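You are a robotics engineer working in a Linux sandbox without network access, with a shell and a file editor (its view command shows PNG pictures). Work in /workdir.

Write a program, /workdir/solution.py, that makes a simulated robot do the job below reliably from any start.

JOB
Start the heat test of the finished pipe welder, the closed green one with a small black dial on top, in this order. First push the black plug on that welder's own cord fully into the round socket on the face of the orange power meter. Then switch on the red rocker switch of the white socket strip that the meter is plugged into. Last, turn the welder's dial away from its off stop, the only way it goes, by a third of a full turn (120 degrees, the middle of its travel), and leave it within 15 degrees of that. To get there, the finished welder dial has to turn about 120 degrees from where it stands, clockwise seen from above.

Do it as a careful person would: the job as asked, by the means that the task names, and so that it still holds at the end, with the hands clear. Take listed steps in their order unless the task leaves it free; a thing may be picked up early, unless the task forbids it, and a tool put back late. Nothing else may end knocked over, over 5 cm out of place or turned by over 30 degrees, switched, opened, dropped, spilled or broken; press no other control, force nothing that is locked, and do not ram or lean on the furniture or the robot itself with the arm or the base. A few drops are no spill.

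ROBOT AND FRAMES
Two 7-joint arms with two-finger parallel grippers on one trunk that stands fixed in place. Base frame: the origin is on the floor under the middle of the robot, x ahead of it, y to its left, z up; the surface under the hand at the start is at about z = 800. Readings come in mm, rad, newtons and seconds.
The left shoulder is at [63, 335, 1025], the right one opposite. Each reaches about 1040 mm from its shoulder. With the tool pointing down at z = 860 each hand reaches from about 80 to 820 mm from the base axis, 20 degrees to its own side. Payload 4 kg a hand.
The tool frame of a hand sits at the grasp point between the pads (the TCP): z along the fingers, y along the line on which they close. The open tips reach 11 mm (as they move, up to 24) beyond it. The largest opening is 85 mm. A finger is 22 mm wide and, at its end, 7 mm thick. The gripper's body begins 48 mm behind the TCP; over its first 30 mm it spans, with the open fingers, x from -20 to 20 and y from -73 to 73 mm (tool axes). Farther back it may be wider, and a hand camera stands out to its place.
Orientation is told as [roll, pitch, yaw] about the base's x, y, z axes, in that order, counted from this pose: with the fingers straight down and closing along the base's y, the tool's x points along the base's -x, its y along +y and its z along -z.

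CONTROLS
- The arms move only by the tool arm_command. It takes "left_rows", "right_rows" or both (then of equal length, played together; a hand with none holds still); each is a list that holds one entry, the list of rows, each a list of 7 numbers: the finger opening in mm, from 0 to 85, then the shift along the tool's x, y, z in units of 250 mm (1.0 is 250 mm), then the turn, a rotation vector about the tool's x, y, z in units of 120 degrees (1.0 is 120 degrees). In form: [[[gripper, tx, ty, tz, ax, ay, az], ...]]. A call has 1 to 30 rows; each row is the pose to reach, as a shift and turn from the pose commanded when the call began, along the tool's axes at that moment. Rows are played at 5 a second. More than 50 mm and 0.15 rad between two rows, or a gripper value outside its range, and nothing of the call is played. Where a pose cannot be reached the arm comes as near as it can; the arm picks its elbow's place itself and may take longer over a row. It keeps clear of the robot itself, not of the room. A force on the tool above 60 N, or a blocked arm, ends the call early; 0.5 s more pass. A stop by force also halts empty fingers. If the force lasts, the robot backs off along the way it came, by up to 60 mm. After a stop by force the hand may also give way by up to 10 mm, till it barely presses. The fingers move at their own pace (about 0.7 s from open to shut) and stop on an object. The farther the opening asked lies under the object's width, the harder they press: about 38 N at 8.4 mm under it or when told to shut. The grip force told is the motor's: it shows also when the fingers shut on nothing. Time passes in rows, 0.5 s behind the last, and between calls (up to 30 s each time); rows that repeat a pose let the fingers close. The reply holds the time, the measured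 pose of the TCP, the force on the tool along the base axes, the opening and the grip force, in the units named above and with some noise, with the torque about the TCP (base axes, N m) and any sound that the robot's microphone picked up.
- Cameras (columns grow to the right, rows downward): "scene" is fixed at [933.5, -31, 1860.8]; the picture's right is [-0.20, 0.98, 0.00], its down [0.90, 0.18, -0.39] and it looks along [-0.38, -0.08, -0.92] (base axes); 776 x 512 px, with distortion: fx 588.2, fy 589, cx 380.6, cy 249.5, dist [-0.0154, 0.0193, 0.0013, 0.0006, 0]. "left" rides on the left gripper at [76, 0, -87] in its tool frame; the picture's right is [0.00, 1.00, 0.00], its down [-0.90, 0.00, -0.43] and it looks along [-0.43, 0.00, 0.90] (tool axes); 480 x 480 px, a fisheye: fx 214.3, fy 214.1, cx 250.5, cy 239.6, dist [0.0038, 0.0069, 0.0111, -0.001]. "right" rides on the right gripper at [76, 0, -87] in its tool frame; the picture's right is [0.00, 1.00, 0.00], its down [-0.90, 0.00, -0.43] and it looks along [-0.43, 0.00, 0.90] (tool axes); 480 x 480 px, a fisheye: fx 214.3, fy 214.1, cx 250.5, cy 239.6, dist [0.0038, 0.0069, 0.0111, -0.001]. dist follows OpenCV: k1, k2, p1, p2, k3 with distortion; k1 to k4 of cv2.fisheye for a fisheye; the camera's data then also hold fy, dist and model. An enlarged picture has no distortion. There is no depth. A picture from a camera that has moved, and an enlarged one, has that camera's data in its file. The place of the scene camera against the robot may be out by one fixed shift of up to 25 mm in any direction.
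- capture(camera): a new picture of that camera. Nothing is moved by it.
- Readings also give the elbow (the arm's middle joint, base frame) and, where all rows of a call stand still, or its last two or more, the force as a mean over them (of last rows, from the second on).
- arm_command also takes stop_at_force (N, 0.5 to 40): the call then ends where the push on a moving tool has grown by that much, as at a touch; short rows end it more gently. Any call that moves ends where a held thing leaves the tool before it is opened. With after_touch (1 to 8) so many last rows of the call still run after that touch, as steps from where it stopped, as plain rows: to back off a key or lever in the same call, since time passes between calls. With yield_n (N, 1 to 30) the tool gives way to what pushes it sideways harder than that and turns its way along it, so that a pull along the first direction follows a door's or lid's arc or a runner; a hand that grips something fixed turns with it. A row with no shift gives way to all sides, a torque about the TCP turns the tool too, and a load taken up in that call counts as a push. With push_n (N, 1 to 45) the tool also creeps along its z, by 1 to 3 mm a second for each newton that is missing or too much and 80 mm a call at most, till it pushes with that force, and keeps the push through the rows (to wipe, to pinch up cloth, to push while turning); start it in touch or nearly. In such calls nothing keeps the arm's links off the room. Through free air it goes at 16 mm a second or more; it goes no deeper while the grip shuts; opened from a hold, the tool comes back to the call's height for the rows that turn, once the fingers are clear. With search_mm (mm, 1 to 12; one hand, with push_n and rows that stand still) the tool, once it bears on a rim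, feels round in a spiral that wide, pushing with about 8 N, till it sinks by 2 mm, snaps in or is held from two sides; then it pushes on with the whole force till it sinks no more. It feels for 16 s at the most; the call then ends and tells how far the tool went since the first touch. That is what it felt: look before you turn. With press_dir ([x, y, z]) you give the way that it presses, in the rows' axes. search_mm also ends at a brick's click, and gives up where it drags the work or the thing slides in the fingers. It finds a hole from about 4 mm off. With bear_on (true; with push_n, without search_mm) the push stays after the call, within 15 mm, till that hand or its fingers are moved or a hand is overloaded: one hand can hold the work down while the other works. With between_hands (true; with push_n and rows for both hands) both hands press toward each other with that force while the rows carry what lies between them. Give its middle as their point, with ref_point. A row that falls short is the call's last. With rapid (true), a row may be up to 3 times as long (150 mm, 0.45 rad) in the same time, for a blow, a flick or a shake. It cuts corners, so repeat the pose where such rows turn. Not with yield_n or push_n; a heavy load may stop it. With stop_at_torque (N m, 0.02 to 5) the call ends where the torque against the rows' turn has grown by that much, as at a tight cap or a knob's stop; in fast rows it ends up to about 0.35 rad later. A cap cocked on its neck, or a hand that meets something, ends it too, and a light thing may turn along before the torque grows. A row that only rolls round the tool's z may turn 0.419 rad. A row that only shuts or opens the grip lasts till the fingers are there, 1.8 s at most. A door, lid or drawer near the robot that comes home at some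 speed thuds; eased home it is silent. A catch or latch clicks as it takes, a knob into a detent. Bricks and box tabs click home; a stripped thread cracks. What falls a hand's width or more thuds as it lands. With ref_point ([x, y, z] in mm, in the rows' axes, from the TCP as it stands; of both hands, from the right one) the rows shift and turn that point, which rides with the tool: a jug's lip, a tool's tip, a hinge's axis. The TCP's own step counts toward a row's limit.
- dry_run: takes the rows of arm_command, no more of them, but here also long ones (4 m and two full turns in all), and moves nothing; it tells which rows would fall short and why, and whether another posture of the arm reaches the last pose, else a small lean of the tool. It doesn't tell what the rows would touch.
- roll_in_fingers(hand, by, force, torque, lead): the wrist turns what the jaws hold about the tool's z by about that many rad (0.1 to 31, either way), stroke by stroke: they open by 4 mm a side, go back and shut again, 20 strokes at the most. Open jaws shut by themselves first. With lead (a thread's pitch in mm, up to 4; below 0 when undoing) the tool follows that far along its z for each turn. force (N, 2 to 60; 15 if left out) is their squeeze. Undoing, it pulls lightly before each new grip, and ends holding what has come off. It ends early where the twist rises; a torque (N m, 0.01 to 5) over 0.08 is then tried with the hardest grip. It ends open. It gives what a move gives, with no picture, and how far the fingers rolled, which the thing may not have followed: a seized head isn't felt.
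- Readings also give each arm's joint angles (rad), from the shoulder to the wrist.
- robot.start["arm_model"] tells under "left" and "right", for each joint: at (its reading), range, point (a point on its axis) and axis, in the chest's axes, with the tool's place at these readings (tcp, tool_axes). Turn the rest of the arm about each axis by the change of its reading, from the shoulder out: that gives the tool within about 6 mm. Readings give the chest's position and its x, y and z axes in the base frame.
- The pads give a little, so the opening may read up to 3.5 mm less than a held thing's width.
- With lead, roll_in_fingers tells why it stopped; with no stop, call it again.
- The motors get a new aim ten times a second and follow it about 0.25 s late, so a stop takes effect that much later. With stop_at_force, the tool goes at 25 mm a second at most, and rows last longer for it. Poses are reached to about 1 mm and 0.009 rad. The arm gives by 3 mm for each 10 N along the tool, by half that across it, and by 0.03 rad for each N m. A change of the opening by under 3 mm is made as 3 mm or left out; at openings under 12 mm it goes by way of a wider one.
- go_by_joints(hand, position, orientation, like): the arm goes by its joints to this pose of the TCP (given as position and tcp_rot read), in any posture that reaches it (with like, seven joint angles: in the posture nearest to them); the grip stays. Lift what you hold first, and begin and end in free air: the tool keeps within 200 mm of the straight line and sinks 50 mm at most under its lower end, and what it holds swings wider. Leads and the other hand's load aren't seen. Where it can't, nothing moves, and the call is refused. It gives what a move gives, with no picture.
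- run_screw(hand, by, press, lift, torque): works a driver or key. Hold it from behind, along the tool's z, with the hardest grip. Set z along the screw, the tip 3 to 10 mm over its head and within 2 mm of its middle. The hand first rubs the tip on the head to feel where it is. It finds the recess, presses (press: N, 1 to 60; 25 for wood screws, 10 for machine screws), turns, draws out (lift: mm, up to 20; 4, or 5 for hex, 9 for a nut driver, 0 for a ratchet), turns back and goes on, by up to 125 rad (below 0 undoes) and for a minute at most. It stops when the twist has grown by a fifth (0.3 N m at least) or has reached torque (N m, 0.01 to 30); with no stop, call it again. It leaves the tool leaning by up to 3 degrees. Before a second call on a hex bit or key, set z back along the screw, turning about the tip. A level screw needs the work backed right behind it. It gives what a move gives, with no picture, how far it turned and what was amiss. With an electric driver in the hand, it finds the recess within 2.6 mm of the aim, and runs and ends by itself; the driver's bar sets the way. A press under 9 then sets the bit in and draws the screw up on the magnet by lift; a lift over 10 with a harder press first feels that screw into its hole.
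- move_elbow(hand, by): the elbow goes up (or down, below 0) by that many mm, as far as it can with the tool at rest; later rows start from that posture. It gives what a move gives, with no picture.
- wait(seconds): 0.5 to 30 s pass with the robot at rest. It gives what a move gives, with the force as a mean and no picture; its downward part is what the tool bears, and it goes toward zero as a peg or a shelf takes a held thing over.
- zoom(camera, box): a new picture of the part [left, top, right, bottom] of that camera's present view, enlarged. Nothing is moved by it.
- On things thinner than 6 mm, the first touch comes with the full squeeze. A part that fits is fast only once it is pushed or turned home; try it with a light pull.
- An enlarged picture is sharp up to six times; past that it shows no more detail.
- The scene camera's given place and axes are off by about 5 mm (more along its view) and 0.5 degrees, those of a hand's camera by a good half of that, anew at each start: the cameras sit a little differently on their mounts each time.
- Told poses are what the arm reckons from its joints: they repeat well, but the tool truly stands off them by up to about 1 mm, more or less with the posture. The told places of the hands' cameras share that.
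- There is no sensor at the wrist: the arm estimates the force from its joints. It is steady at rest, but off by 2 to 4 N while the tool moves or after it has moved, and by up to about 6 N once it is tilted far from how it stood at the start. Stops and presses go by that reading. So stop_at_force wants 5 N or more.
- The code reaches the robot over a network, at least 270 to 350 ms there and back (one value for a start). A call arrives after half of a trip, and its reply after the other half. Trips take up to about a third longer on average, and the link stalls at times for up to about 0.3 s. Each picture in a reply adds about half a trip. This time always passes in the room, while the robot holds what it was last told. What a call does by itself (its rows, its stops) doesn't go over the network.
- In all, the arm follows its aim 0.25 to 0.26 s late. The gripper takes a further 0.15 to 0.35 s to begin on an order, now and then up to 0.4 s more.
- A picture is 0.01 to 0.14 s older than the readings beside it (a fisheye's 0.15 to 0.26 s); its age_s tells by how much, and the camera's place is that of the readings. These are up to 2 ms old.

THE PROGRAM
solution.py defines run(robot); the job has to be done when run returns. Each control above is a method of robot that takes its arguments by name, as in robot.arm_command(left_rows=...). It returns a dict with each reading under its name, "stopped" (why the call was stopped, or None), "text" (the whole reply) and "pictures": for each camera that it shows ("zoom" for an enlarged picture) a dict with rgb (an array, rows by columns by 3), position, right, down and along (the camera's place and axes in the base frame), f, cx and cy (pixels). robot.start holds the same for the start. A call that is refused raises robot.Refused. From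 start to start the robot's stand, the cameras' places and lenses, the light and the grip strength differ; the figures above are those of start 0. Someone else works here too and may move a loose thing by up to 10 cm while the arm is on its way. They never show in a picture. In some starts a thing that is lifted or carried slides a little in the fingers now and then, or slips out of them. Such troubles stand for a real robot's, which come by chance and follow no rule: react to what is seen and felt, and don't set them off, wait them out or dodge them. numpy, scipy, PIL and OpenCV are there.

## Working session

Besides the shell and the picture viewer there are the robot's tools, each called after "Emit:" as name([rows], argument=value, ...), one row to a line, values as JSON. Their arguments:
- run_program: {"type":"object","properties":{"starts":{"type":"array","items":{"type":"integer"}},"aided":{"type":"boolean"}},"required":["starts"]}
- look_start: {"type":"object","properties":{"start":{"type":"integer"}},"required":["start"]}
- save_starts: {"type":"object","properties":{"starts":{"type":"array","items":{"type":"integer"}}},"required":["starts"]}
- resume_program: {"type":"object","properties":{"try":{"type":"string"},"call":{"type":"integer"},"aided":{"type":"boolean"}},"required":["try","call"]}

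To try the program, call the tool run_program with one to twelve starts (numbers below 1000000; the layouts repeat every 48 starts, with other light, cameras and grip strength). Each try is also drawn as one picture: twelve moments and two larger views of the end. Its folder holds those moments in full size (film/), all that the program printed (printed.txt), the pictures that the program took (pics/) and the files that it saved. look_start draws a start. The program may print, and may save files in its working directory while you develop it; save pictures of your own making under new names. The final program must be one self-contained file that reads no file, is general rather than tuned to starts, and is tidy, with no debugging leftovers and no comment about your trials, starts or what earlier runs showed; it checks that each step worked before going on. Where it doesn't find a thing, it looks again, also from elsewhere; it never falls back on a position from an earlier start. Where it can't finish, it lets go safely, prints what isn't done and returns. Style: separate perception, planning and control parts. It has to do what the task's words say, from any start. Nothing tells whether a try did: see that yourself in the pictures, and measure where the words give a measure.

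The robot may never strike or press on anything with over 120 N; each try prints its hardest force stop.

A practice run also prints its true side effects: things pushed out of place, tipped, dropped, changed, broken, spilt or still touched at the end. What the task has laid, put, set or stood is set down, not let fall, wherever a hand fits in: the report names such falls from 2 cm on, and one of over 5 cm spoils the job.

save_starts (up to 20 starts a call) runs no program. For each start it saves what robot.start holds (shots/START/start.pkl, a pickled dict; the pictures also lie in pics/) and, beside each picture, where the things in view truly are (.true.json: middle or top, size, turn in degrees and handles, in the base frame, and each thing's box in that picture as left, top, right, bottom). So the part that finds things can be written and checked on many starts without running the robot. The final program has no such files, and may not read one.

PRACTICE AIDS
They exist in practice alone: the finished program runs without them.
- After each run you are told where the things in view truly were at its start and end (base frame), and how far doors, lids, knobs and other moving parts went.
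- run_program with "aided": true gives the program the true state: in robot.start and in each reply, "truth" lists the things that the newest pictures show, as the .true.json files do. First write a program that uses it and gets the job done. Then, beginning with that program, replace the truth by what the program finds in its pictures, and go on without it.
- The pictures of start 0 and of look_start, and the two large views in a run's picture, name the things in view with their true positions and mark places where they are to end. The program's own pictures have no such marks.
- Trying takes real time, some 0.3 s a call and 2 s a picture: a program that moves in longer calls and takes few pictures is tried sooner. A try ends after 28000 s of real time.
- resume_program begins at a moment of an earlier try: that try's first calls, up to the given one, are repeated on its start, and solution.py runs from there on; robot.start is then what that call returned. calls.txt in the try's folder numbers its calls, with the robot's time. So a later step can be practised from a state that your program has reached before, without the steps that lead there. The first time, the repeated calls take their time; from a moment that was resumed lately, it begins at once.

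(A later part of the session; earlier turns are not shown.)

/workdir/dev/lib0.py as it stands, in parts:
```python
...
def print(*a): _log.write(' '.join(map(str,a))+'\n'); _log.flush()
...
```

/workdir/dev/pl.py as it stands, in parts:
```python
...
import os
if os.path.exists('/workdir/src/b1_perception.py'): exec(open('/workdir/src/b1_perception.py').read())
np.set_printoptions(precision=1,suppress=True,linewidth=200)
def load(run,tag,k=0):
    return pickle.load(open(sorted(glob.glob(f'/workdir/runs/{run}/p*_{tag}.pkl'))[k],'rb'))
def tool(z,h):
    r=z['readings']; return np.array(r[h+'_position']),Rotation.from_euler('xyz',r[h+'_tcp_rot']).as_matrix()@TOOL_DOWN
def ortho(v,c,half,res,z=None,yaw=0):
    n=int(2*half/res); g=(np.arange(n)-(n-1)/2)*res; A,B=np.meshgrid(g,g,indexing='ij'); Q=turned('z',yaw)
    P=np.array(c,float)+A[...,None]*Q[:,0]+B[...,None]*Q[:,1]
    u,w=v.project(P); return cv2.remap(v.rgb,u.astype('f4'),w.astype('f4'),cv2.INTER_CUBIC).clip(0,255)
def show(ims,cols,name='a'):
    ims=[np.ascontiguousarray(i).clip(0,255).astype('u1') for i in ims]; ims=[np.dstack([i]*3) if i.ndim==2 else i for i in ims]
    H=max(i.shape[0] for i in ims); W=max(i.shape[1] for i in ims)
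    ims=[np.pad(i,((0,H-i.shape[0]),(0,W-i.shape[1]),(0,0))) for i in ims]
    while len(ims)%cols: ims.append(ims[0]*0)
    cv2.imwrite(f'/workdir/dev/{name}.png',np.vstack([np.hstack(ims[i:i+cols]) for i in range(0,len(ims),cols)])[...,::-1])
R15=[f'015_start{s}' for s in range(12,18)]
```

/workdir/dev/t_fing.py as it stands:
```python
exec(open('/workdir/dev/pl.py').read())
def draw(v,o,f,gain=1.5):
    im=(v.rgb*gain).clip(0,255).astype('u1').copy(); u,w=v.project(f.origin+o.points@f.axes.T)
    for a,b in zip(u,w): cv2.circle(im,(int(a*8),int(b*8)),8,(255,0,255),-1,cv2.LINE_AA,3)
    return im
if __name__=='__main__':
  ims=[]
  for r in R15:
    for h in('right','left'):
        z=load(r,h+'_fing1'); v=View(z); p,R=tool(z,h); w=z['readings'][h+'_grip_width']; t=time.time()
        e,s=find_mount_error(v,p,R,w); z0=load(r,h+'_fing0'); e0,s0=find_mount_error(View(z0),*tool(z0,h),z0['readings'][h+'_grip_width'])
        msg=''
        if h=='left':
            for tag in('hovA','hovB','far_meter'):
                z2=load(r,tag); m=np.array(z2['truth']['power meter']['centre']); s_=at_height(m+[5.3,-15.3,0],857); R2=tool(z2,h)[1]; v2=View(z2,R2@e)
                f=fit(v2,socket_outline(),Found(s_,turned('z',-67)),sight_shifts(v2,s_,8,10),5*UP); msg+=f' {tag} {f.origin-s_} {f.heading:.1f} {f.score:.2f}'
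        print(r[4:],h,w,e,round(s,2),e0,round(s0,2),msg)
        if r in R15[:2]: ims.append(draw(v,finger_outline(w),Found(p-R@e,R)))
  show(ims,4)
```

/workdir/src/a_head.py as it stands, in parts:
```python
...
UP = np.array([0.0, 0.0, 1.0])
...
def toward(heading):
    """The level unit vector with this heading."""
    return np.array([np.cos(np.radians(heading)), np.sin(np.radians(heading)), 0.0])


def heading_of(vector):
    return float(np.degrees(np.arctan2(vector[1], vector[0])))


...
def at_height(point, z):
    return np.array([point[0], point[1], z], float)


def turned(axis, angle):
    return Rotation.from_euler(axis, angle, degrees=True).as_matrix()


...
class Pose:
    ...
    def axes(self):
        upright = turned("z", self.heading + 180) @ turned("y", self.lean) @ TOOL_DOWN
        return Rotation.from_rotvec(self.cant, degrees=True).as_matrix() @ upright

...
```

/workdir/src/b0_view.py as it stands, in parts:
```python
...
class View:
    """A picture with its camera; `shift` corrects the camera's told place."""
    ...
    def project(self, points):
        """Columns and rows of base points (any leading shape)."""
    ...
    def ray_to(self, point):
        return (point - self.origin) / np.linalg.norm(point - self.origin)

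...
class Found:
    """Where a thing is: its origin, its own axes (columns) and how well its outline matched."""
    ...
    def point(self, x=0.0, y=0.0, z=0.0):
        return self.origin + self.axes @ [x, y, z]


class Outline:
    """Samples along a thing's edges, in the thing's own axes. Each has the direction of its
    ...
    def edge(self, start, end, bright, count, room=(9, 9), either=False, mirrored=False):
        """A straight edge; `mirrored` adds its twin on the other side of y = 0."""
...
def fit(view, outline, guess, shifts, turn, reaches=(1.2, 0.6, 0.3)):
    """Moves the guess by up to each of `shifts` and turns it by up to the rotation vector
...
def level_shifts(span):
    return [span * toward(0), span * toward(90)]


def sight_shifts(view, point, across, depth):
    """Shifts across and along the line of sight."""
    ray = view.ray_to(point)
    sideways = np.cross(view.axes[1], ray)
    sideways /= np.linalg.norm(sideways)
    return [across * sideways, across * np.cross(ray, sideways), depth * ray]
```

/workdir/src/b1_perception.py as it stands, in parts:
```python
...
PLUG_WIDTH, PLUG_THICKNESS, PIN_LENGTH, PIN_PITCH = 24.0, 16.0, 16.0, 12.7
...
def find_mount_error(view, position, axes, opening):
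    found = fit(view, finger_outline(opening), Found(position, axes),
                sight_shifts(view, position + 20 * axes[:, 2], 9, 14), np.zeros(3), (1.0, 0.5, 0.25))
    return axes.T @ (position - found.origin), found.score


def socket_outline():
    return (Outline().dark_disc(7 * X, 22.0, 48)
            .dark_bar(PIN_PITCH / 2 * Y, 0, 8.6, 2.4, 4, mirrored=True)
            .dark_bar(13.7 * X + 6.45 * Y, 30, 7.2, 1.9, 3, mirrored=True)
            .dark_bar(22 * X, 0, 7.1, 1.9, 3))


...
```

View /workdir/dev/a.png

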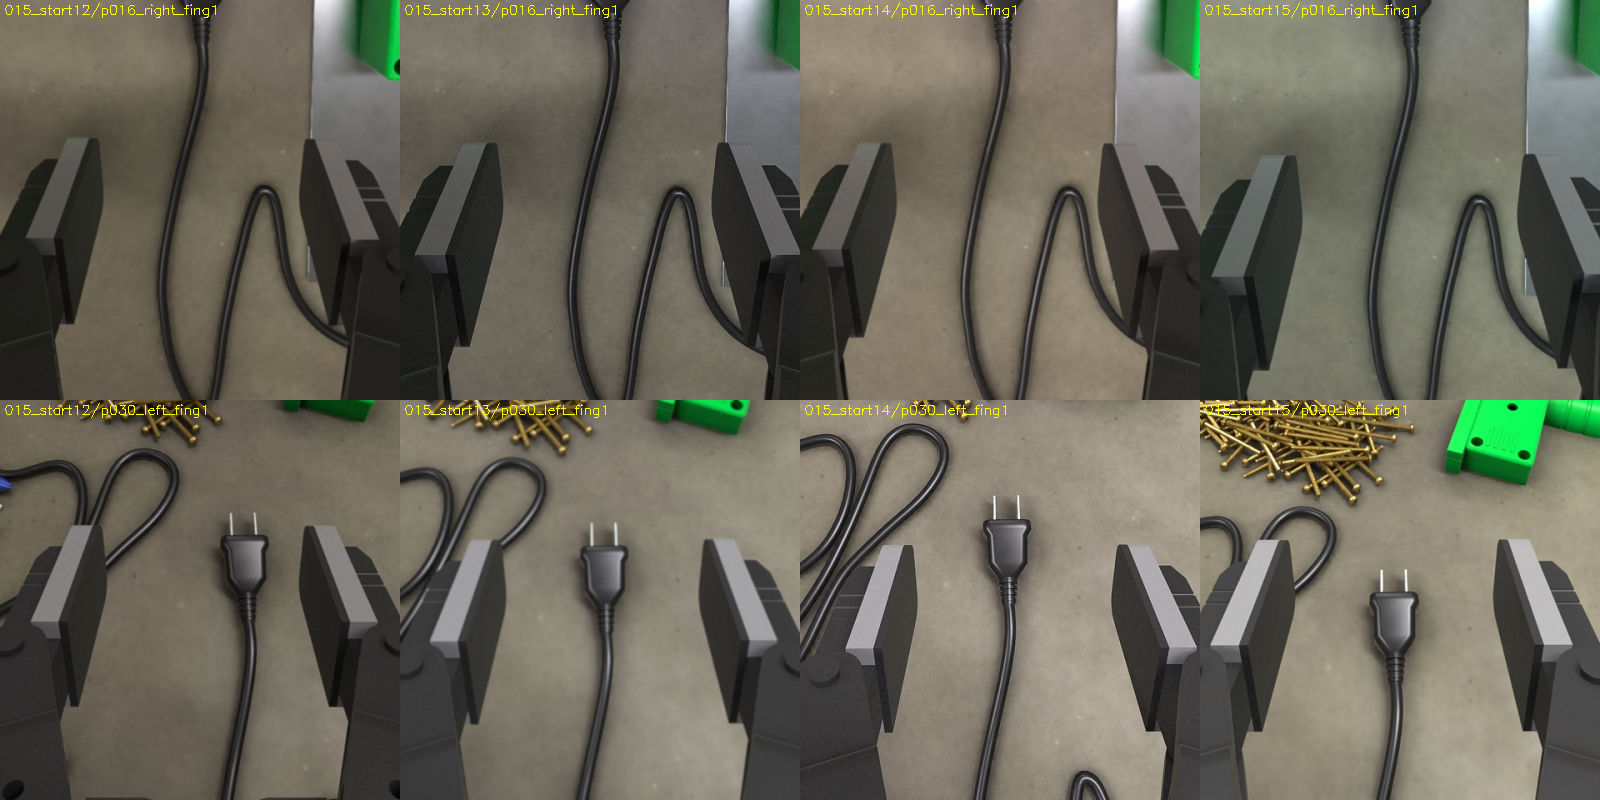

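```bash
cd /workdir; python - <<'E'
s=open('src/b1_perception.py').read()
s+='''

def held_plug_outline():
    """The plug as the hand's camera sees it over the socket: pins on the disc, flange on the meter."""
    inner, outer, top = PIN_PITCH / 2 - 0.75, PIN_PITCH / 2 + 0.75, 3.15
    outline = Outline().edge([-0.3, -9.5, 7.6], [-0.3, 9.5, 7.6], X, 14)
    outline.edge([-1.5, 12, 5], [-5, 12, 5], Y, 3, mirrored=True)
    outline.edge([PIN_LENGTH, inner + 0.2, top], [PIN_LENGTH, outer - 0.2, top], -X, 5, mirrored=True)
    for y, inward in ((inner, Y), (outer, -Y)):
        outline.edge([12, y, top], [PIN_LENGTH, y, top], inward, 4, room=(9, 0.7), mirrored=True)
        outline.edge([6, y, top], [12, y, top], inward, 3, room=(9, 0.7), either=True, mirrored=True)
    return outline
'''
open('src/b1_perception.py','w').write(s)
E
cat > dev/t_held.py <<'E'
exec(open('/workdir/dev/t_fing.py').read().split("if __name__")[0])
ims=[]
for i,r in enumerate(R15):
    N=12+i; lean=[55,55,48,63,55,70][N%6]; back=[7,10,7,7,13,8][N%6]
    z=load(r,'left_fing1'); p,R=tool(z,'left'); e,s=find_mount_error(View(z),p,R,z['readings']['left_grip_width'])
    zh=load(r,'l_held'); ph,Rh=tool(zh,'left'); t=zh['truth']['finished welder plug']; A=turned('z',t['yaw']); face=np.array(t['centre'])+12*A[:,0]
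    rel=Rh.T@(face-ph); relA=Rh.T@A
    for tag in('hovA','hovB','hovB2','hovC'):
        z2=load(r,tag); m=np.array(z2['truth']['power meter']['centre']); s_=at_height(m+[5.3,-15.3,0],857); p2,R2=tool(z2,'left'); v=View(z2,R2@e)
        so=fit(v,socket_outline(),Found(s_,turned('z',-67)),sight_shifts(v,s_,8,10),5*UP)
        g=Found(p2+R2@rel,R2@relA); ray=v.ray_to(g.origin); t0=time.time()
        f=fit(v,held_plug_outline(),g,[2.5*R2[:,1],12*np.cross(ray,R2[:,1]),12*ray],30*R2[:,1],(0.9,0.5,0.25))
        tt=z2['truth']['finished welder plug']; tilt=np.degrees(np.arctan2(f.axes[:,0]@toward(113),-f.axes[2,0]))
        c=f.point(-12); Q=turned('z',113)
        print(r[4:],tag,f'score {f.score:.2f} tilt {tilt:.1f} true {tt["tilt"]}','centre err',Q.T@(c-tt['centre']),'sock err',Q.T@(so.origin-s_),'rel err',Q.T@(c-tt['centre']-so.origin+s_),'tip',Q.T@(f.point(16)-so.origin),f'{time.time()-t0:.1f}s')
        if tag in('hovB','hovC'): ims.append(cv2.resize(draw(v,held_plug_outline(),f),(400,400),interpolation=cv2.INTER_AREA))
show(ims,4)
E
python dev/t_held.py
```

```text
start12 hovA score 0.20 tilt -175.4 true 23 centre err [-0.1 -2.8  6.5] sock err [ 3.1  0.4 -1.9] rel err [-3.1 -3.2  8.4] tip [ -4.2 -18.  101.8] 0.3s
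start12 hovB score 0.21 tilt -144.1 true 23 centre err [15.2 -3.5 -6.1] sock err [ 3.9  0.4 -1.9] rel err [11.4 -3.8 -4.3] tip [  6.5 -18.8  58.6] 0.3s
start12 hovB2 score 0.19 tilt -175.7 true 23 centre err [ 4.3 -2.8 -5. ] sock err [ 3.7  0.3 -1.9] rel err [ 0.6 -3.1 -3.1] tip [  8.2 -18.1  64.3] 0.3s
start12 hovC score 0.27 tilt 167.0 true 23 centre err [ 2.3 -1.9  3.8] sock err [ 3.6  0.3 -2. ] rel err [-1.3 -2.2  5.8] tip [  5.1 -16.8  61.7] 0.3s
start13 hovA score 0.36 tilt -0.3 true 7 centre err [ 6.  -0.5  5.5] sock err [ 0.7  0.7 -1.9] rel err [ 5.3 -1.3  7.4] tip [ 5.8 23.  67. ] 0.3s
start13 hovB score 0.28 tilt 35.7 true 7 centre err [8.6 0.9 2.5] sock err [ 1.2  0.5 -2.1] rel err [7.4 0.4 4.6] tip [21.5 25.6 38.9] 0.3s
start13 hovB2 score 0.27 tilt 23.5 true 8 centre err [2.8 1.1 1.6] sock err [ 1.   0.5 -2.1] rel err [1.8 0.6 3.7] tip [15.3 26.4 39.3] 0.3s
start13 hovC score 0.29 tilt 35.9 true 7 centre err [ 0.8 -0.7 10.9] sock err [ 1.   0.2 -2.3] rel err [-0.3 -1.  13.3] tip [ 6.2 24.2 37.5] 0.3s
start14 hovA score 0.36 tilt -37.8 true 19 centre err [-4.  -2.7  0.4] sock err [ 2.1  1.  -1.8] rel err [-6.1 -3.8  2.2] tip [ -7.7 -33.1  69.8] 0.3s
start14 hovB score 0.39 tilt -37.8 true 19 centre err [-6.1 -2.2 -9. ] sock err [ 2.   1.  -2.3] rel err [-8.2 -3.2 -6.7] tip [ -3.1 -32.1  35.9] 0.3s
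start14 hovB2 score 0.29 tilt 1.1 true 12 centre err [13.2 -0.4  6.9] sock err [ 1.8  0.9 -2.2] rel err [11.5 -1.4  9.1] tip [ 20.  -30.5  51.4] 0.3s
start14 hovC score 0.24 tilt 7.5 true 12 centre err [12.9 -1.3  7.3] sock err [ 1.5  1.1 -2.5] rel err [11.5 -2.3  9.9] tip [ 13.8 -31.   42.5] 0.3s
start15 hovA score 0.38 tilt -152.1 true 1 centre err [-2.2 -1.2 -3.8] sock err [1.8 1.3 0.5] rel err [-4.  -2.5 -4.2] tip [ 1.1 24.6 63.3] 0.3s
start15 hovB score 0.30 tilt 150.3 true 1 centre err [11.7 -1.1 -1. ] sock err [2.7 0.9 0.4] rel err [ 8.9 -2.  -1.4] tip [22.2 25.1 42.1] 0.4s
start15 hovB2 score 0.34 tilt -130.6 true 7 centre err [-8.4 -0.3 -3.4] sock err [2.2 0.9 0.6] rel err [-10.6  -1.2  -4. ] tip [-2.8 24.8 39.3] 0.4s
start15 hovC score 0.29 tilt 163.5 true 7 centre err [11.5  1.6  8.1] sock err [2.2 1.1 0.3] rel err [9.3 0.5 7.8] tip [11.7 27.8 41.4] 0.3s
start16 hovA score 0.53 tilt 22.6 true 5 centre err [-14.2  -1.7 -14.2] sock err [ 3.2  0.6 -2.1] rel err [-17.4  -2.4 -12.1] tip [-6.7 -3.6 30.1] 0.2s
start16 hovB score 0.78 tilt -2.6 true 5 centre err [ 5.4  0.4 -1.7] sock err [ 3.6  0.  -1.5] rel err [ 1.8  0.4 -0.2] tip [10.1 -1.6 14.8] 0.2s
start16 hovB2 score 0.77 tilt -2.6 true 5 centre err [ 5.8  0.4 -1.4] sock err [ 3.7  0.1 -1.7] rel err [2.1 0.2 0.3] tip [10.3 -1.8 15.3] 0.2s
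start16 hovC score 0.90 tilt -3.4 true 5 centre err [ 6.7  0.2 -1. ] sock err [ 3.4  0.3 -1.6] rel err [ 3.3 -0.1  0.7] tip [ 3.  -0.8  5.7] 0.2s
start17 hovA score 0.16 tilt 140.6 true 0 centre err [-1.6  0.7 -6.4] sock err [2.8 0.3 0.4] rel err [-4.4  0.4 -6.8] tip [18.9 14.8 77.2] 0.3s
start17 hovB score 0.16 tilt 137.5 true 0 centre err [-6.3  1.2 -8.2] sock err [ 2.4  0.4 -0.4] rel err [-8.7  0.9 -7.8] tip [24.1 14.9 51.4] 0.3s
start17 hovB2 score 0.17 tilt 154.1 true 15 centre err [-4.7  1.4 -9.8] sock err [2.7 0.7 0.3] rel err [ -7.4   0.7 -10. ] tip [11.3 15.2 53.9] 0.4s
start17 hovC score 0.22 tilt 152.6 true 15 centre err [ 2.3 -2.4 12.8] sock err [2.4 0.4 0.1] rel err [-0.1 -2.7 12.7] tip [11.5 11.7 66.4] 0.4s
```

View /workdir/dev/a.png

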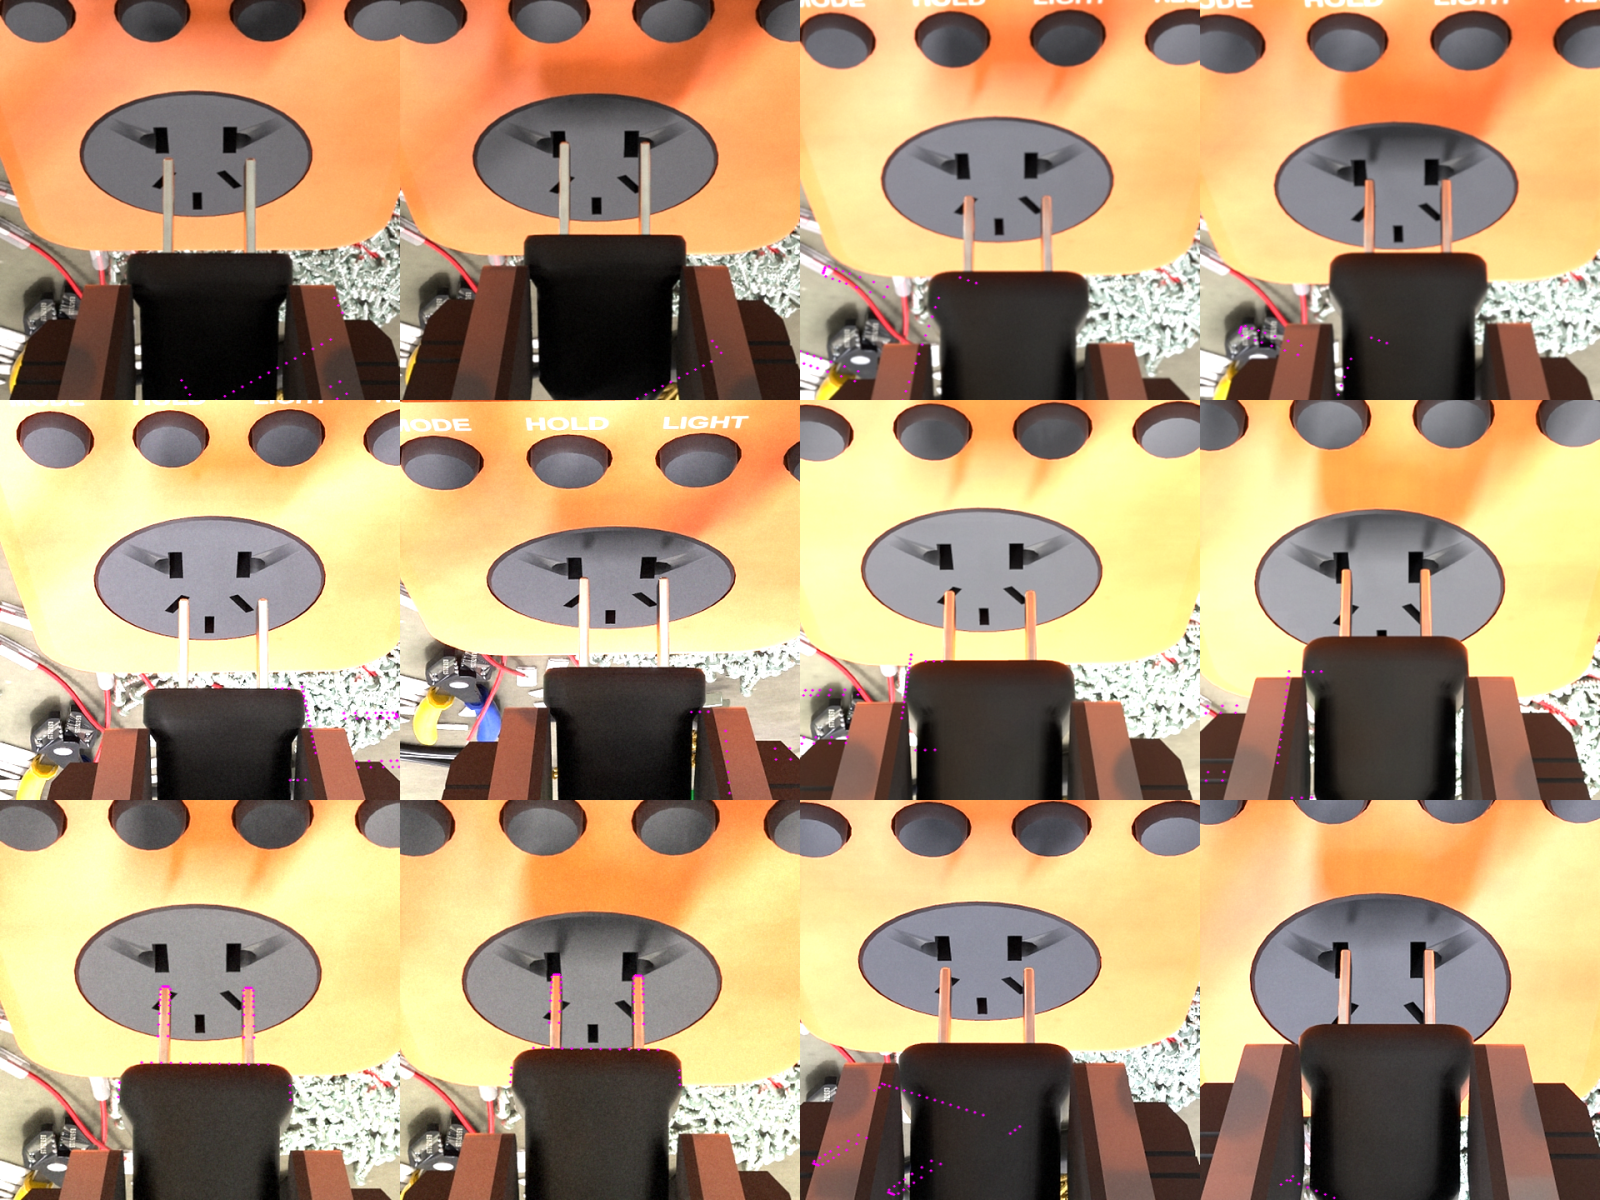

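```bash
cd /workdir; sed -i "s/A=turned('z',t\['yaw'\])/A=turned('z',heading_of(Rh[:,1])+90)/" dev/t_held.py; python dev/t_held.py
```

```text
start12 hovA score 0.55 tilt 3.5 true 23 centre err [ 1.8 -3.7 -2.7] sock err [ 3.1  0.4 -1.9] rel err [-1.3 -4.1 -0.9] tip [ 1.3 -5.2 40.2] 0.2s
start12 hovB score 0.75 tilt 10.9 true 23 centre err [ 6.6 -0.5 -0.8] sock err [ 3.9  0.4 -1.9] rel err [ 2.7 -0.8  1.1] tip [17.5 -2.4 16.6] 0.2s
start12 hovB2 score 0.75 tilt 10.8 true 23 centre err [ 6.4 -0.5 -0.8] sock err [ 3.7  0.3 -1.9] rel err [ 2.7 -0.8  1.2] tip [17.4 -2.4 16.7] 0.2s
start12 hovC score 0.90 tilt 10.9 true 23 centre err [ 6.5 -0.1  0.2] sock err [ 3.6  0.3 -2. ] rel err [ 2.9 -0.4  2.2] tip [ 9.1 -1.6  6.7] 0.2s
start13 hovA score 0.45 tilt 19.2 true 7 centre err [-11.9  -1.9 -10.9] sock err [ 0.7  0.7 -1.9] rel err [-12.6  -2.7  -9.1] tip [-2.9 -4.7 33.5] 0.3s
start13 hovB score 0.75 tilt -0.4 true 7 centre err [ 3.3 -0.3 -1.1] sock err [ 1.2  0.5 -2.1] rel err [ 2.1 -0.8  1. ] tip [10.4 -2.  15. ] 0.2s
start13 hovB2 score 0.74 tilt 0.6 true 8 centre err [ 2.5 -0.5 -1.7] sock err [ 1.   0.5 -2.1] rel err [ 1.5 -1.1  0.5] tip [11.7 -1.5 16.5] 0.2s
start13 hovC score 0.86 tilt -1.6 true 7 centre err [ 4.6 -0.7 -0.4] sock err [ 1.   0.2 -2.3] rel err [ 3.6 -0.9  1.9] tip [ 3.7 -2.2  5.9] 0.2s
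start14 hovA score 0.57 tilt 8.2 true 19 centre err [ 3.6  0.2 -1.1] sock err [ 2.1  1.  -1.8] rel err [ 1.5 -0.8  0.7] tip [ 4.1 -2.2 41. ] 0.3s
start14 hovB score 0.80 tilt 8.9 true 19 centre err [ 3.8 -0.  -1.8] sock err [ 2.   1.  -2.3] rel err [ 1.8 -1.   0.5] tip [11.5 -1.9 15.8] 0.2s
start14 hovB2 score 0.61 tilt 9.5 true 12 centre err [ 2.2  0.5 -3.4] sock err [ 1.8  0.9 -2.2] rel err [ 0.4 -0.5 -1.1] tip [13.6 -1.4 14.2] 0.3s
start14 hovC score 0.84 tilt 1.0 true 12 centre err [ 3.8  0.  -1.8] sock err [ 1.5  1.1 -2.5] rel err [ 2.3 -1.1  0.7] tip [ 5.1 -1.8  5.7] 0.2s
start15 hovA score 0.53 tilt 1.2 true 1 centre err [ 1.2  0.6 -0.9] sock err [1.8 1.3 0.5] rel err [-0.6 -0.8 -1.4] tip [ 5.4 -1.5 37.6] 0.2s
start15 hovB score 0.83 tilt -8.7 true 1 centre err [ 3.3 -0.1 -0.4] sock err [2.7 0.9 0.4] rel err [ 0.6 -1.  -0.8] tip [ 9.4 -1.8 14.5] 0.2s
start15 hovB2 score 0.81 tilt -0.6 true 7 centre err [3.6 0.8 0.7] sock err [2.2 0.9 0.6] rel err [ 1.5 -0.1  0.2] tip [ 9.3 -2.3 15.2] 0.2s
start15 hovC score 0.89 tilt -1.2 true 7 centre err [4.2 0.5 0.8] sock err [2.2 1.1 0.3] rel err [ 2.  -0.6  0.5] tip [ 3.6 -1.2  5.5] 0.2s
start16 hovA score 0.52 tilt 11.2 true 5 centre err [ 4.1  0.3 -3.3] sock err [ 3.2  0.6 -2.1] rel err [ 0.9 -0.3 -1.1] tip [ 6.3 -1.1 39.4] 0.3s
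start16 hovB score 0.81 tilt -2.8 true 5 centre err [ 5.2  0.1 -2. ] sock err [ 3.6  0.  -1.5] rel err [ 1.6  0.  -0.5] tip [ 9.7 -1.5 14.6] 0.2s
start16 hovB2 score 0.81 tilt -2.4 true 5 centre err [ 5.4 -0.  -1.6] sock err [ 3.7  0.1 -1.7] rel err [ 1.7 -0.1  0.1] tip [ 9.9 -1.7 15.1] 0.2s
start16 hovC score 0.93 tilt -3.3 true 5 centre err [ 6.6 -0.1 -1. ] sock err [ 3.4  0.3 -1.6] rel err [ 3.3 -0.5  0.6] tip [ 3.  -0.7  5.7] 0.3s
start17 hovA score 0.54 tilt -24.9 true 0 centre err [ 8.9 -1.6  1.2] sock err [2.8 0.3 0.4] rel err [ 6.1 -1.9  0.8] tip [ 2.8 -3.  41.4] 0.3s
start17 hovB score 0.76 tilt -7.1 true 0 centre err [ 3.3  0.1 -0.5] sock err [ 2.4  0.4 -0.4] rel err [ 0.9 -0.2 -0.1] tip [14.5 -1.7 14.1] 0.3s
start17 hovB2 score 0.80 tilt 7.7 true 15 centre err [3.4 0.1 0.7] sock err [2.7 0.7 0.3] rel err [ 0.7 -0.6  0.5] tip [13.  -1.9 15.7] 0.2s
start17 hovC score 0.84 tilt 7.2 true 15 centre err [3.4 0.1 0.3] sock err [2.4 0.4 0.1] rel err [ 1.  -0.3  0.2] tip [ 5.4 -1.4  5.4] 0.3s
```

View /workdir/dev/a.png

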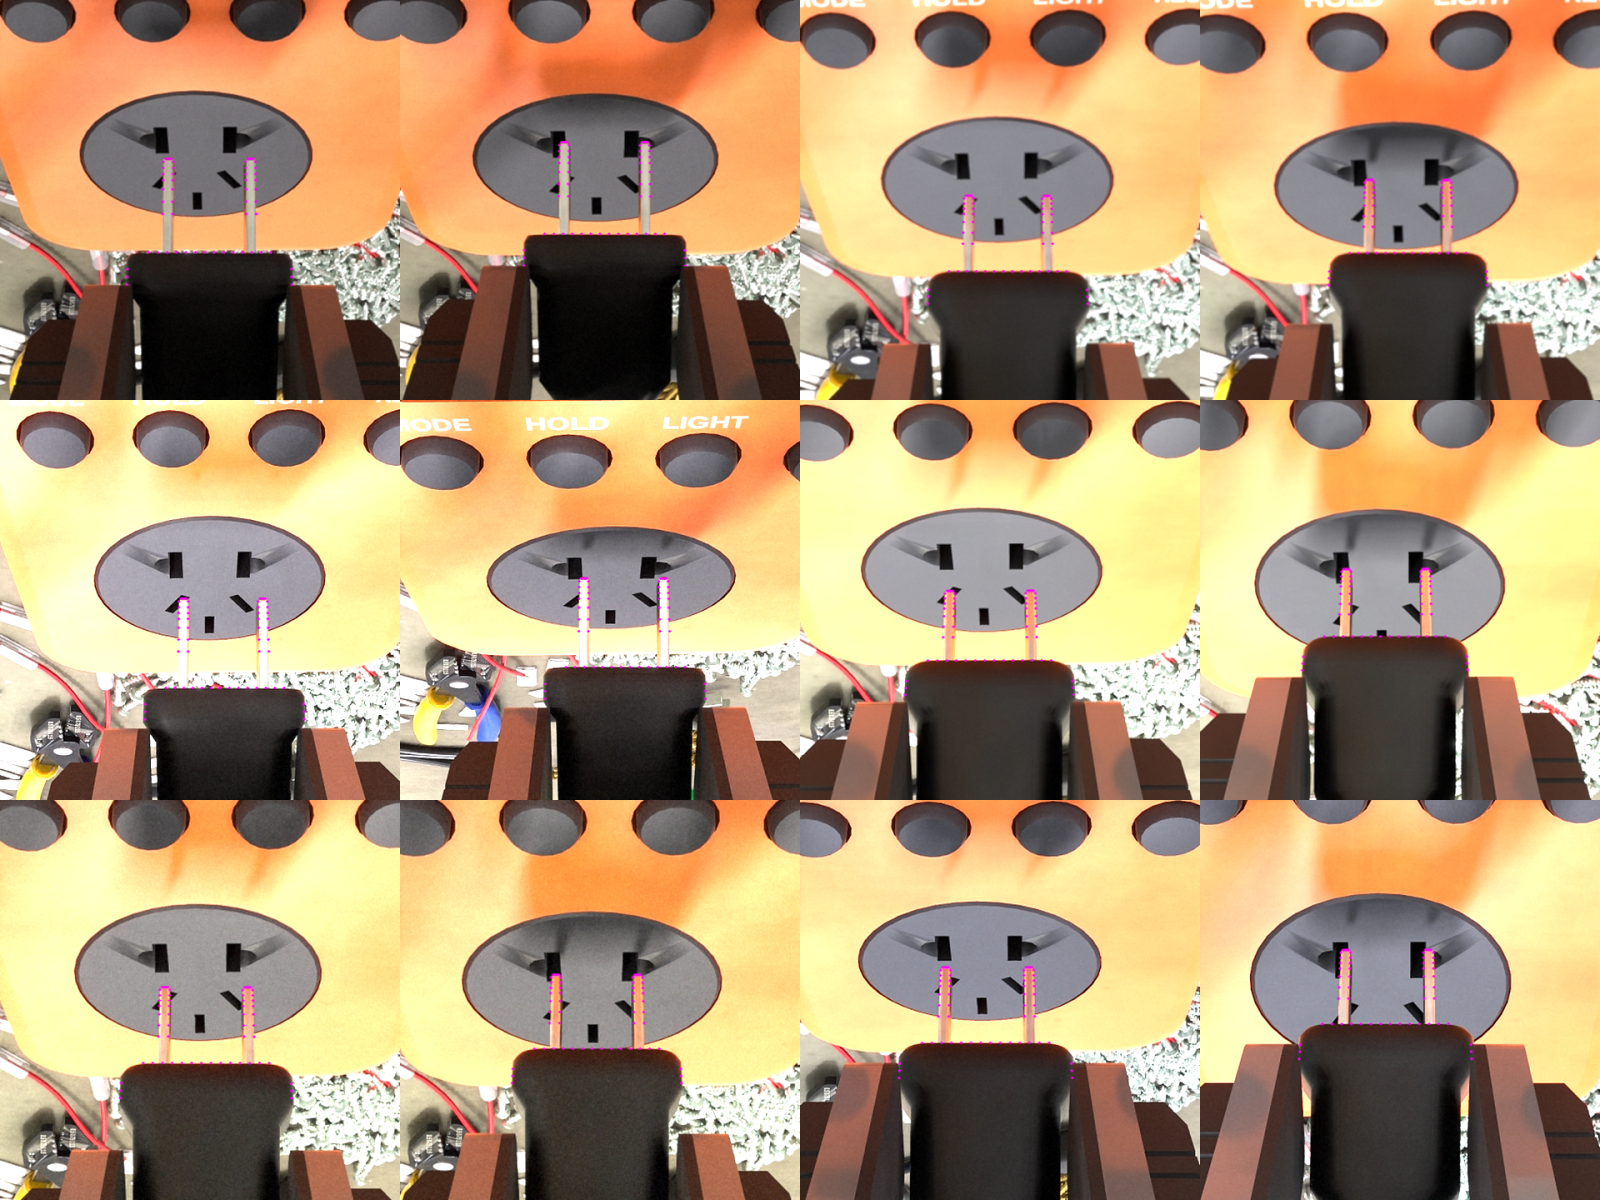

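```bash
cd /workdir; cat > dev/t_held2.py <<'E'
exec(open('/workdir/dev/t_fing.py').read().split("if __name__")[0])
D=[]
for i,r in enumerate(R15):
    z=load(r,'left_fing1'); p,R=tool(z,'left'); e,s=find_mount_error(View(z),p,R,z['readings']['left_grip_width'])
    zh=load(r,'l_held'); ph,Rh=tool(zh,'left'); t=zh['truth']['finished welder plug']; A=turned('z',heading_of(Rh[:,1])+90); face=np.array(t['centre'])+12*A[:,0]
    rel=Rh.T@(face-ph); relA=Rh.T@A
    for tag in('hovB','hovC'):
        z2=load(r,tag); p2,R2=tool(z2,'left'); v=View(z2,R2@e)
        g=Found(p2+R2@rel,R2@relA); ray=v.ray_to(g.origin)
        f=fit(v,held_plug_outline(),g,[2.5*R2[:,1],12*np.cross(ray,R2[:,1]),12*ray],30*R2[:,1],(0.9,0.5,0.25))
        tt=z2['truth']['finished welder plug']; tilt=np.degrees(np.arctan2(f.axes[:,0]@toward(113),-f.axes[2,0]))
        ray=v.ray_to(f.point(8,0,5)); ph_=np.arccos(ray@f.axes[:,0]); l=16.3*np.sin(ph_)-4.45*np.cos(ph_); pt=ph_+np.radians(tt['tilt']-tilt)
        D.append((np.sin(pt),-np.cos(pt),l)); print(r,tag,np.degrees(pt).round(1),l.round(2),tt['tilt'],tt['foot_top_z'])
D=np.array(D); x=np.linalg.lstsq(D[:,:2],D[:,2],rcond=None)[0]; print(x.round(2).tolist(),(D[:,:2]@x-D[:,2]).round(2).tolist())
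E
python dev/t_held2.py
```

```text
015_start12 hovB 83.1 13.97 23 [871.0, 929.0]
015_start12 hovC 83.1 13.97 23 [860.0, 919.0]
015_start13 hovB 67.2 11.84 7 [871.0, 928.0]
015_start13 hovC 67.0 11.56 7 [861.0, 918.0]
015_start14 hovB 80.2 13.82 19 [870.0, 929.0]
015_start14 hovC 80.1 13.64 12 [860.0, 919.0]
015_start15 hovB 63.2 10.46 1 [871.0, 928.0]
015_start15 hovC 61.1 10.31 7 [861.0, 919.0]
015_start16 hovB 64.1 11.1 5 [871.0, 928.0]
015_start16 hovC 64.0 10.97 5 [861.0, 918.0]
015_start17 hovB 62.8 10.98 0 [871.0, 927.0]
015_start17 hovC 63.0 10.84 15 [861.0, 919.0]
[14.78, 5.22] [0.08, 0.08, -0.24, 0.01, -0.14, 0.02, 0.39, 0.1, -0.08, 0.03, -0.21, -0.04]
```

```bash
cd /workdir; python - <<'E'
s=open('src/b1_perception.py').read()
i=s.index('def held_plug_outline')
s=s[:i]+'''def held_plug_outline():
    """The plug as the hand's camera sees it over the socket: pins on the disc, flange on the meter."""
    inner, outer, top, tip = PIN_PITCH / 2 - 0.75, PIN_PITCH / 2 + 0.75, 2.8, 14.8
    outline = Outline().edge([0, -9.5, 8], [0, 9.5, 8], X, 14)
    outline.edge([-1.5, 12, 5], [-5, 12, 5], Y, 3, mirrored=True)
    outline.edge([tip, inner + 0.2, top], [tip, outer - 0.2, top], -X, 5, mirrored=True)
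    for y, inward in ((inner, Y), (outer, -Y)):
        outline.edge([tip - 4, y, top], [tip, y, top], inward, 4, room=(9, 0.7), mirrored=True)
        outline.edge([tip - 9, y, top], [tip - 4, y, top], inward, 3, room=(9, 0.7), either=True, mirrored=True)
    return outline
'''
open('src/b1_perception.py','w').write(s)
E
python dev/t_held.py | grep -v hovA | sed 's/centre err.*rel err/rel err/'
```

```text
start12 hovB score 0.76 tilt 21.6 true 23 rel err [-0.1 -0.9 -1.1] tip [19.7 -2.4 15.9] 0.2s
start12 hovB2 score 0.76 tilt 21.8 true 23 rel err [-0.2 -0.9 -1.1] tip [19.7 -2.4 15.9] 0.3s
start12 hovC score 0.91 tilt 22.4 true 23 rel err [ 0.  -0.4 -0. ] tip [11.6 -1.6  6.1] 0.3s
start13 hovB score 0.74 tilt 7.7 true 7 rel err [-0.2 -0.8 -0.2] tip [12.1 -2.  14.1] 0.3s
start13 hovB2 score 0.74 tilt 8.6 true 8 rel err [-0.7 -1.1 -0.7] tip [13.3 -1.5 15.6] 0.3s
start13 hovC score 0.86 tilt 6.6 true 7 rel err [ 0.9 -0.9  0.7] tip [ 5.1 -2.2  4.8] 0.3s
start14 hovB score 0.79 tilt 18.5 true 19 rel err [-0.7 -1.  -1.3] tip [13.5 -1.9 15.1] 0.3s
start14 hovB2 score 0.58 tilt 22.8 true 12 rel err [-3.1 -0.4 -3.8] tip [16.3 -1.4 13.4] 0.2s
start14 hovC score 0.84 tilt 10.8 true 12 rel err [-0.4 -1.  -0.7] tip [ 7.1 -1.8  4.8] 0.3s
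start15 hovB score 0.82 tilt -1.6 true 1 rel err [-1.4 -1.  -1.4] tip [10.9 -1.8 13.6] 0.3s
start15 hovB2 score 0.81 tilt 6.7 true 7 rel err [-0.7 -0.1 -0.9] tip [10.7 -2.3 14.2] 0.3s
start15 hovC score 0.89 tilt 6.2 true 7 rel err [-0.4 -0.7 -0.6] tip [ 4.9 -1.2  4.6] 0.2s
start16 hovB score 0.82 tilt 4.9 true 5 rel err [-0.5  0.  -1.3] tip [11.4 -1.6 13.8] 0.2s
start16 hovB2 score 0.80 tilt 5.2 true 5 rel err [-0.5 -0.1 -0.9] tip [11.5 -1.7 14.2] 0.2s
start16 hovC score 0.93 tilt 4.4 true 5 rel err [ 0.8 -0.5 -0.4] tip [ 4.2 -0.7  4.7] 0.3s
start17 hovB score 0.77 tilt 0.7 true 0 rel err [-1.8 -0.3 -1.1] tip [15.6 -1.7 12.9] 0.3s
start17 hovB2 score 0.79 tilt 15.6 true 15 rel err [-1.4 -0.6 -1. ] tip [14.6 -1.9 15. ] 0.3s
start17 hovC score 0.85 tilt 14.9 true 15 rel err [-1.  -0.3 -1.2] tip [ 7.1 -1.4  4.8] 0.3s
```

```bash
cd /workdir; cat >> dev/pl.py <<'E'
_me={}
def me(r,h):
    if (r,h) not in _me:
        z=load(r,h+'_fing1'); p,R=tool(z,h); _me[r,h]=find_mount_error(View(z),p,R,z['readings'][h+'_grip_width'])[0]
    return _me[r,h]
def cview(r,tag,h=None):
    z=load(r,tag)
    if h is None: h='left' if '_left_' in sorted(glob.glob(f'/workdir/runs/{r}/p*_{tag}.pkl'))[0] else 'right'
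    return View(z,tool(z,h)[1]@me(r,h)),z['truth']
def grid(im,res,step=10):
    im=im.copy(); n=im.shape[0]; c=(n-1)/2
    for k in range(-20,21):
        i=int(round(c+k*step/res))
        if 0<=i<n: im[i,::4]=(0,255,255) if k else (255,0,255); im[::4,i]=(0,255,255) if k else (255,0,255)
    return im
def draw(v,o,f,gain=1.2):
    im=(v.rgb*gain).clip(0,255).astype('u1').copy(); u,w=v.project(f.origin+o.points@f.axes.T)
    for a,b in zip(u,w): cv2.circle(im,(int(a*8),int(b*8)),8,(255,0,255),-1,cv2.LINE_AA,3)
    return im
E
python - <<'E'
exec(open('/workdir/dev/pl.py').read())
r=R15[2]; ims=[]
v,T=cview(r,'far_meter'); s=at_height(np.array(T['power meter']['centre'])+[5.3,-15.3,0],857); f=fit(v,socket_outline(),Found(s,turned('z',-67)),level_shifts(8),5*UP)
ims.append(grid(ortho(v,f.point(-20),75,.3,yaw=f.heading),.3))
v,T=cview(r,'sw_top'); s=np.array(T['socket strip switch']['pivot']); ims.append(grid(ortho(v,s+[0,0,3],25,.1,yaw=17),.1))
v,T=cview(r,'dial_top'); s=np.array(T['finished welder dial']['centre']); ims.append(grid(ortho(v,at_height(s,851),25,.1,yaw=0),.1))
v,T=cview(r,'dial_wide'); ims.append(grid(ortho(v,at_height(s,845),125,.5,yaw=0),.5,50))
v,T=cview(r,'r_low'); t=T['finished welder plug']; ims.append(grid(ortho(v,np.array(t['centre'])+12*toward(t['yaw']),37.5,.15,yaw=t['yaw']),.15))
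v,T=cview(r,'l_low'); t=T['finished welder plug']; ims.append(grid(ortho(v,np.array(t['centre'])+12*toward(t['yaw']),37.5,.15,yaw=t['yaw']),.15))
show(ims,3)
E
```

```text
(no output)
```

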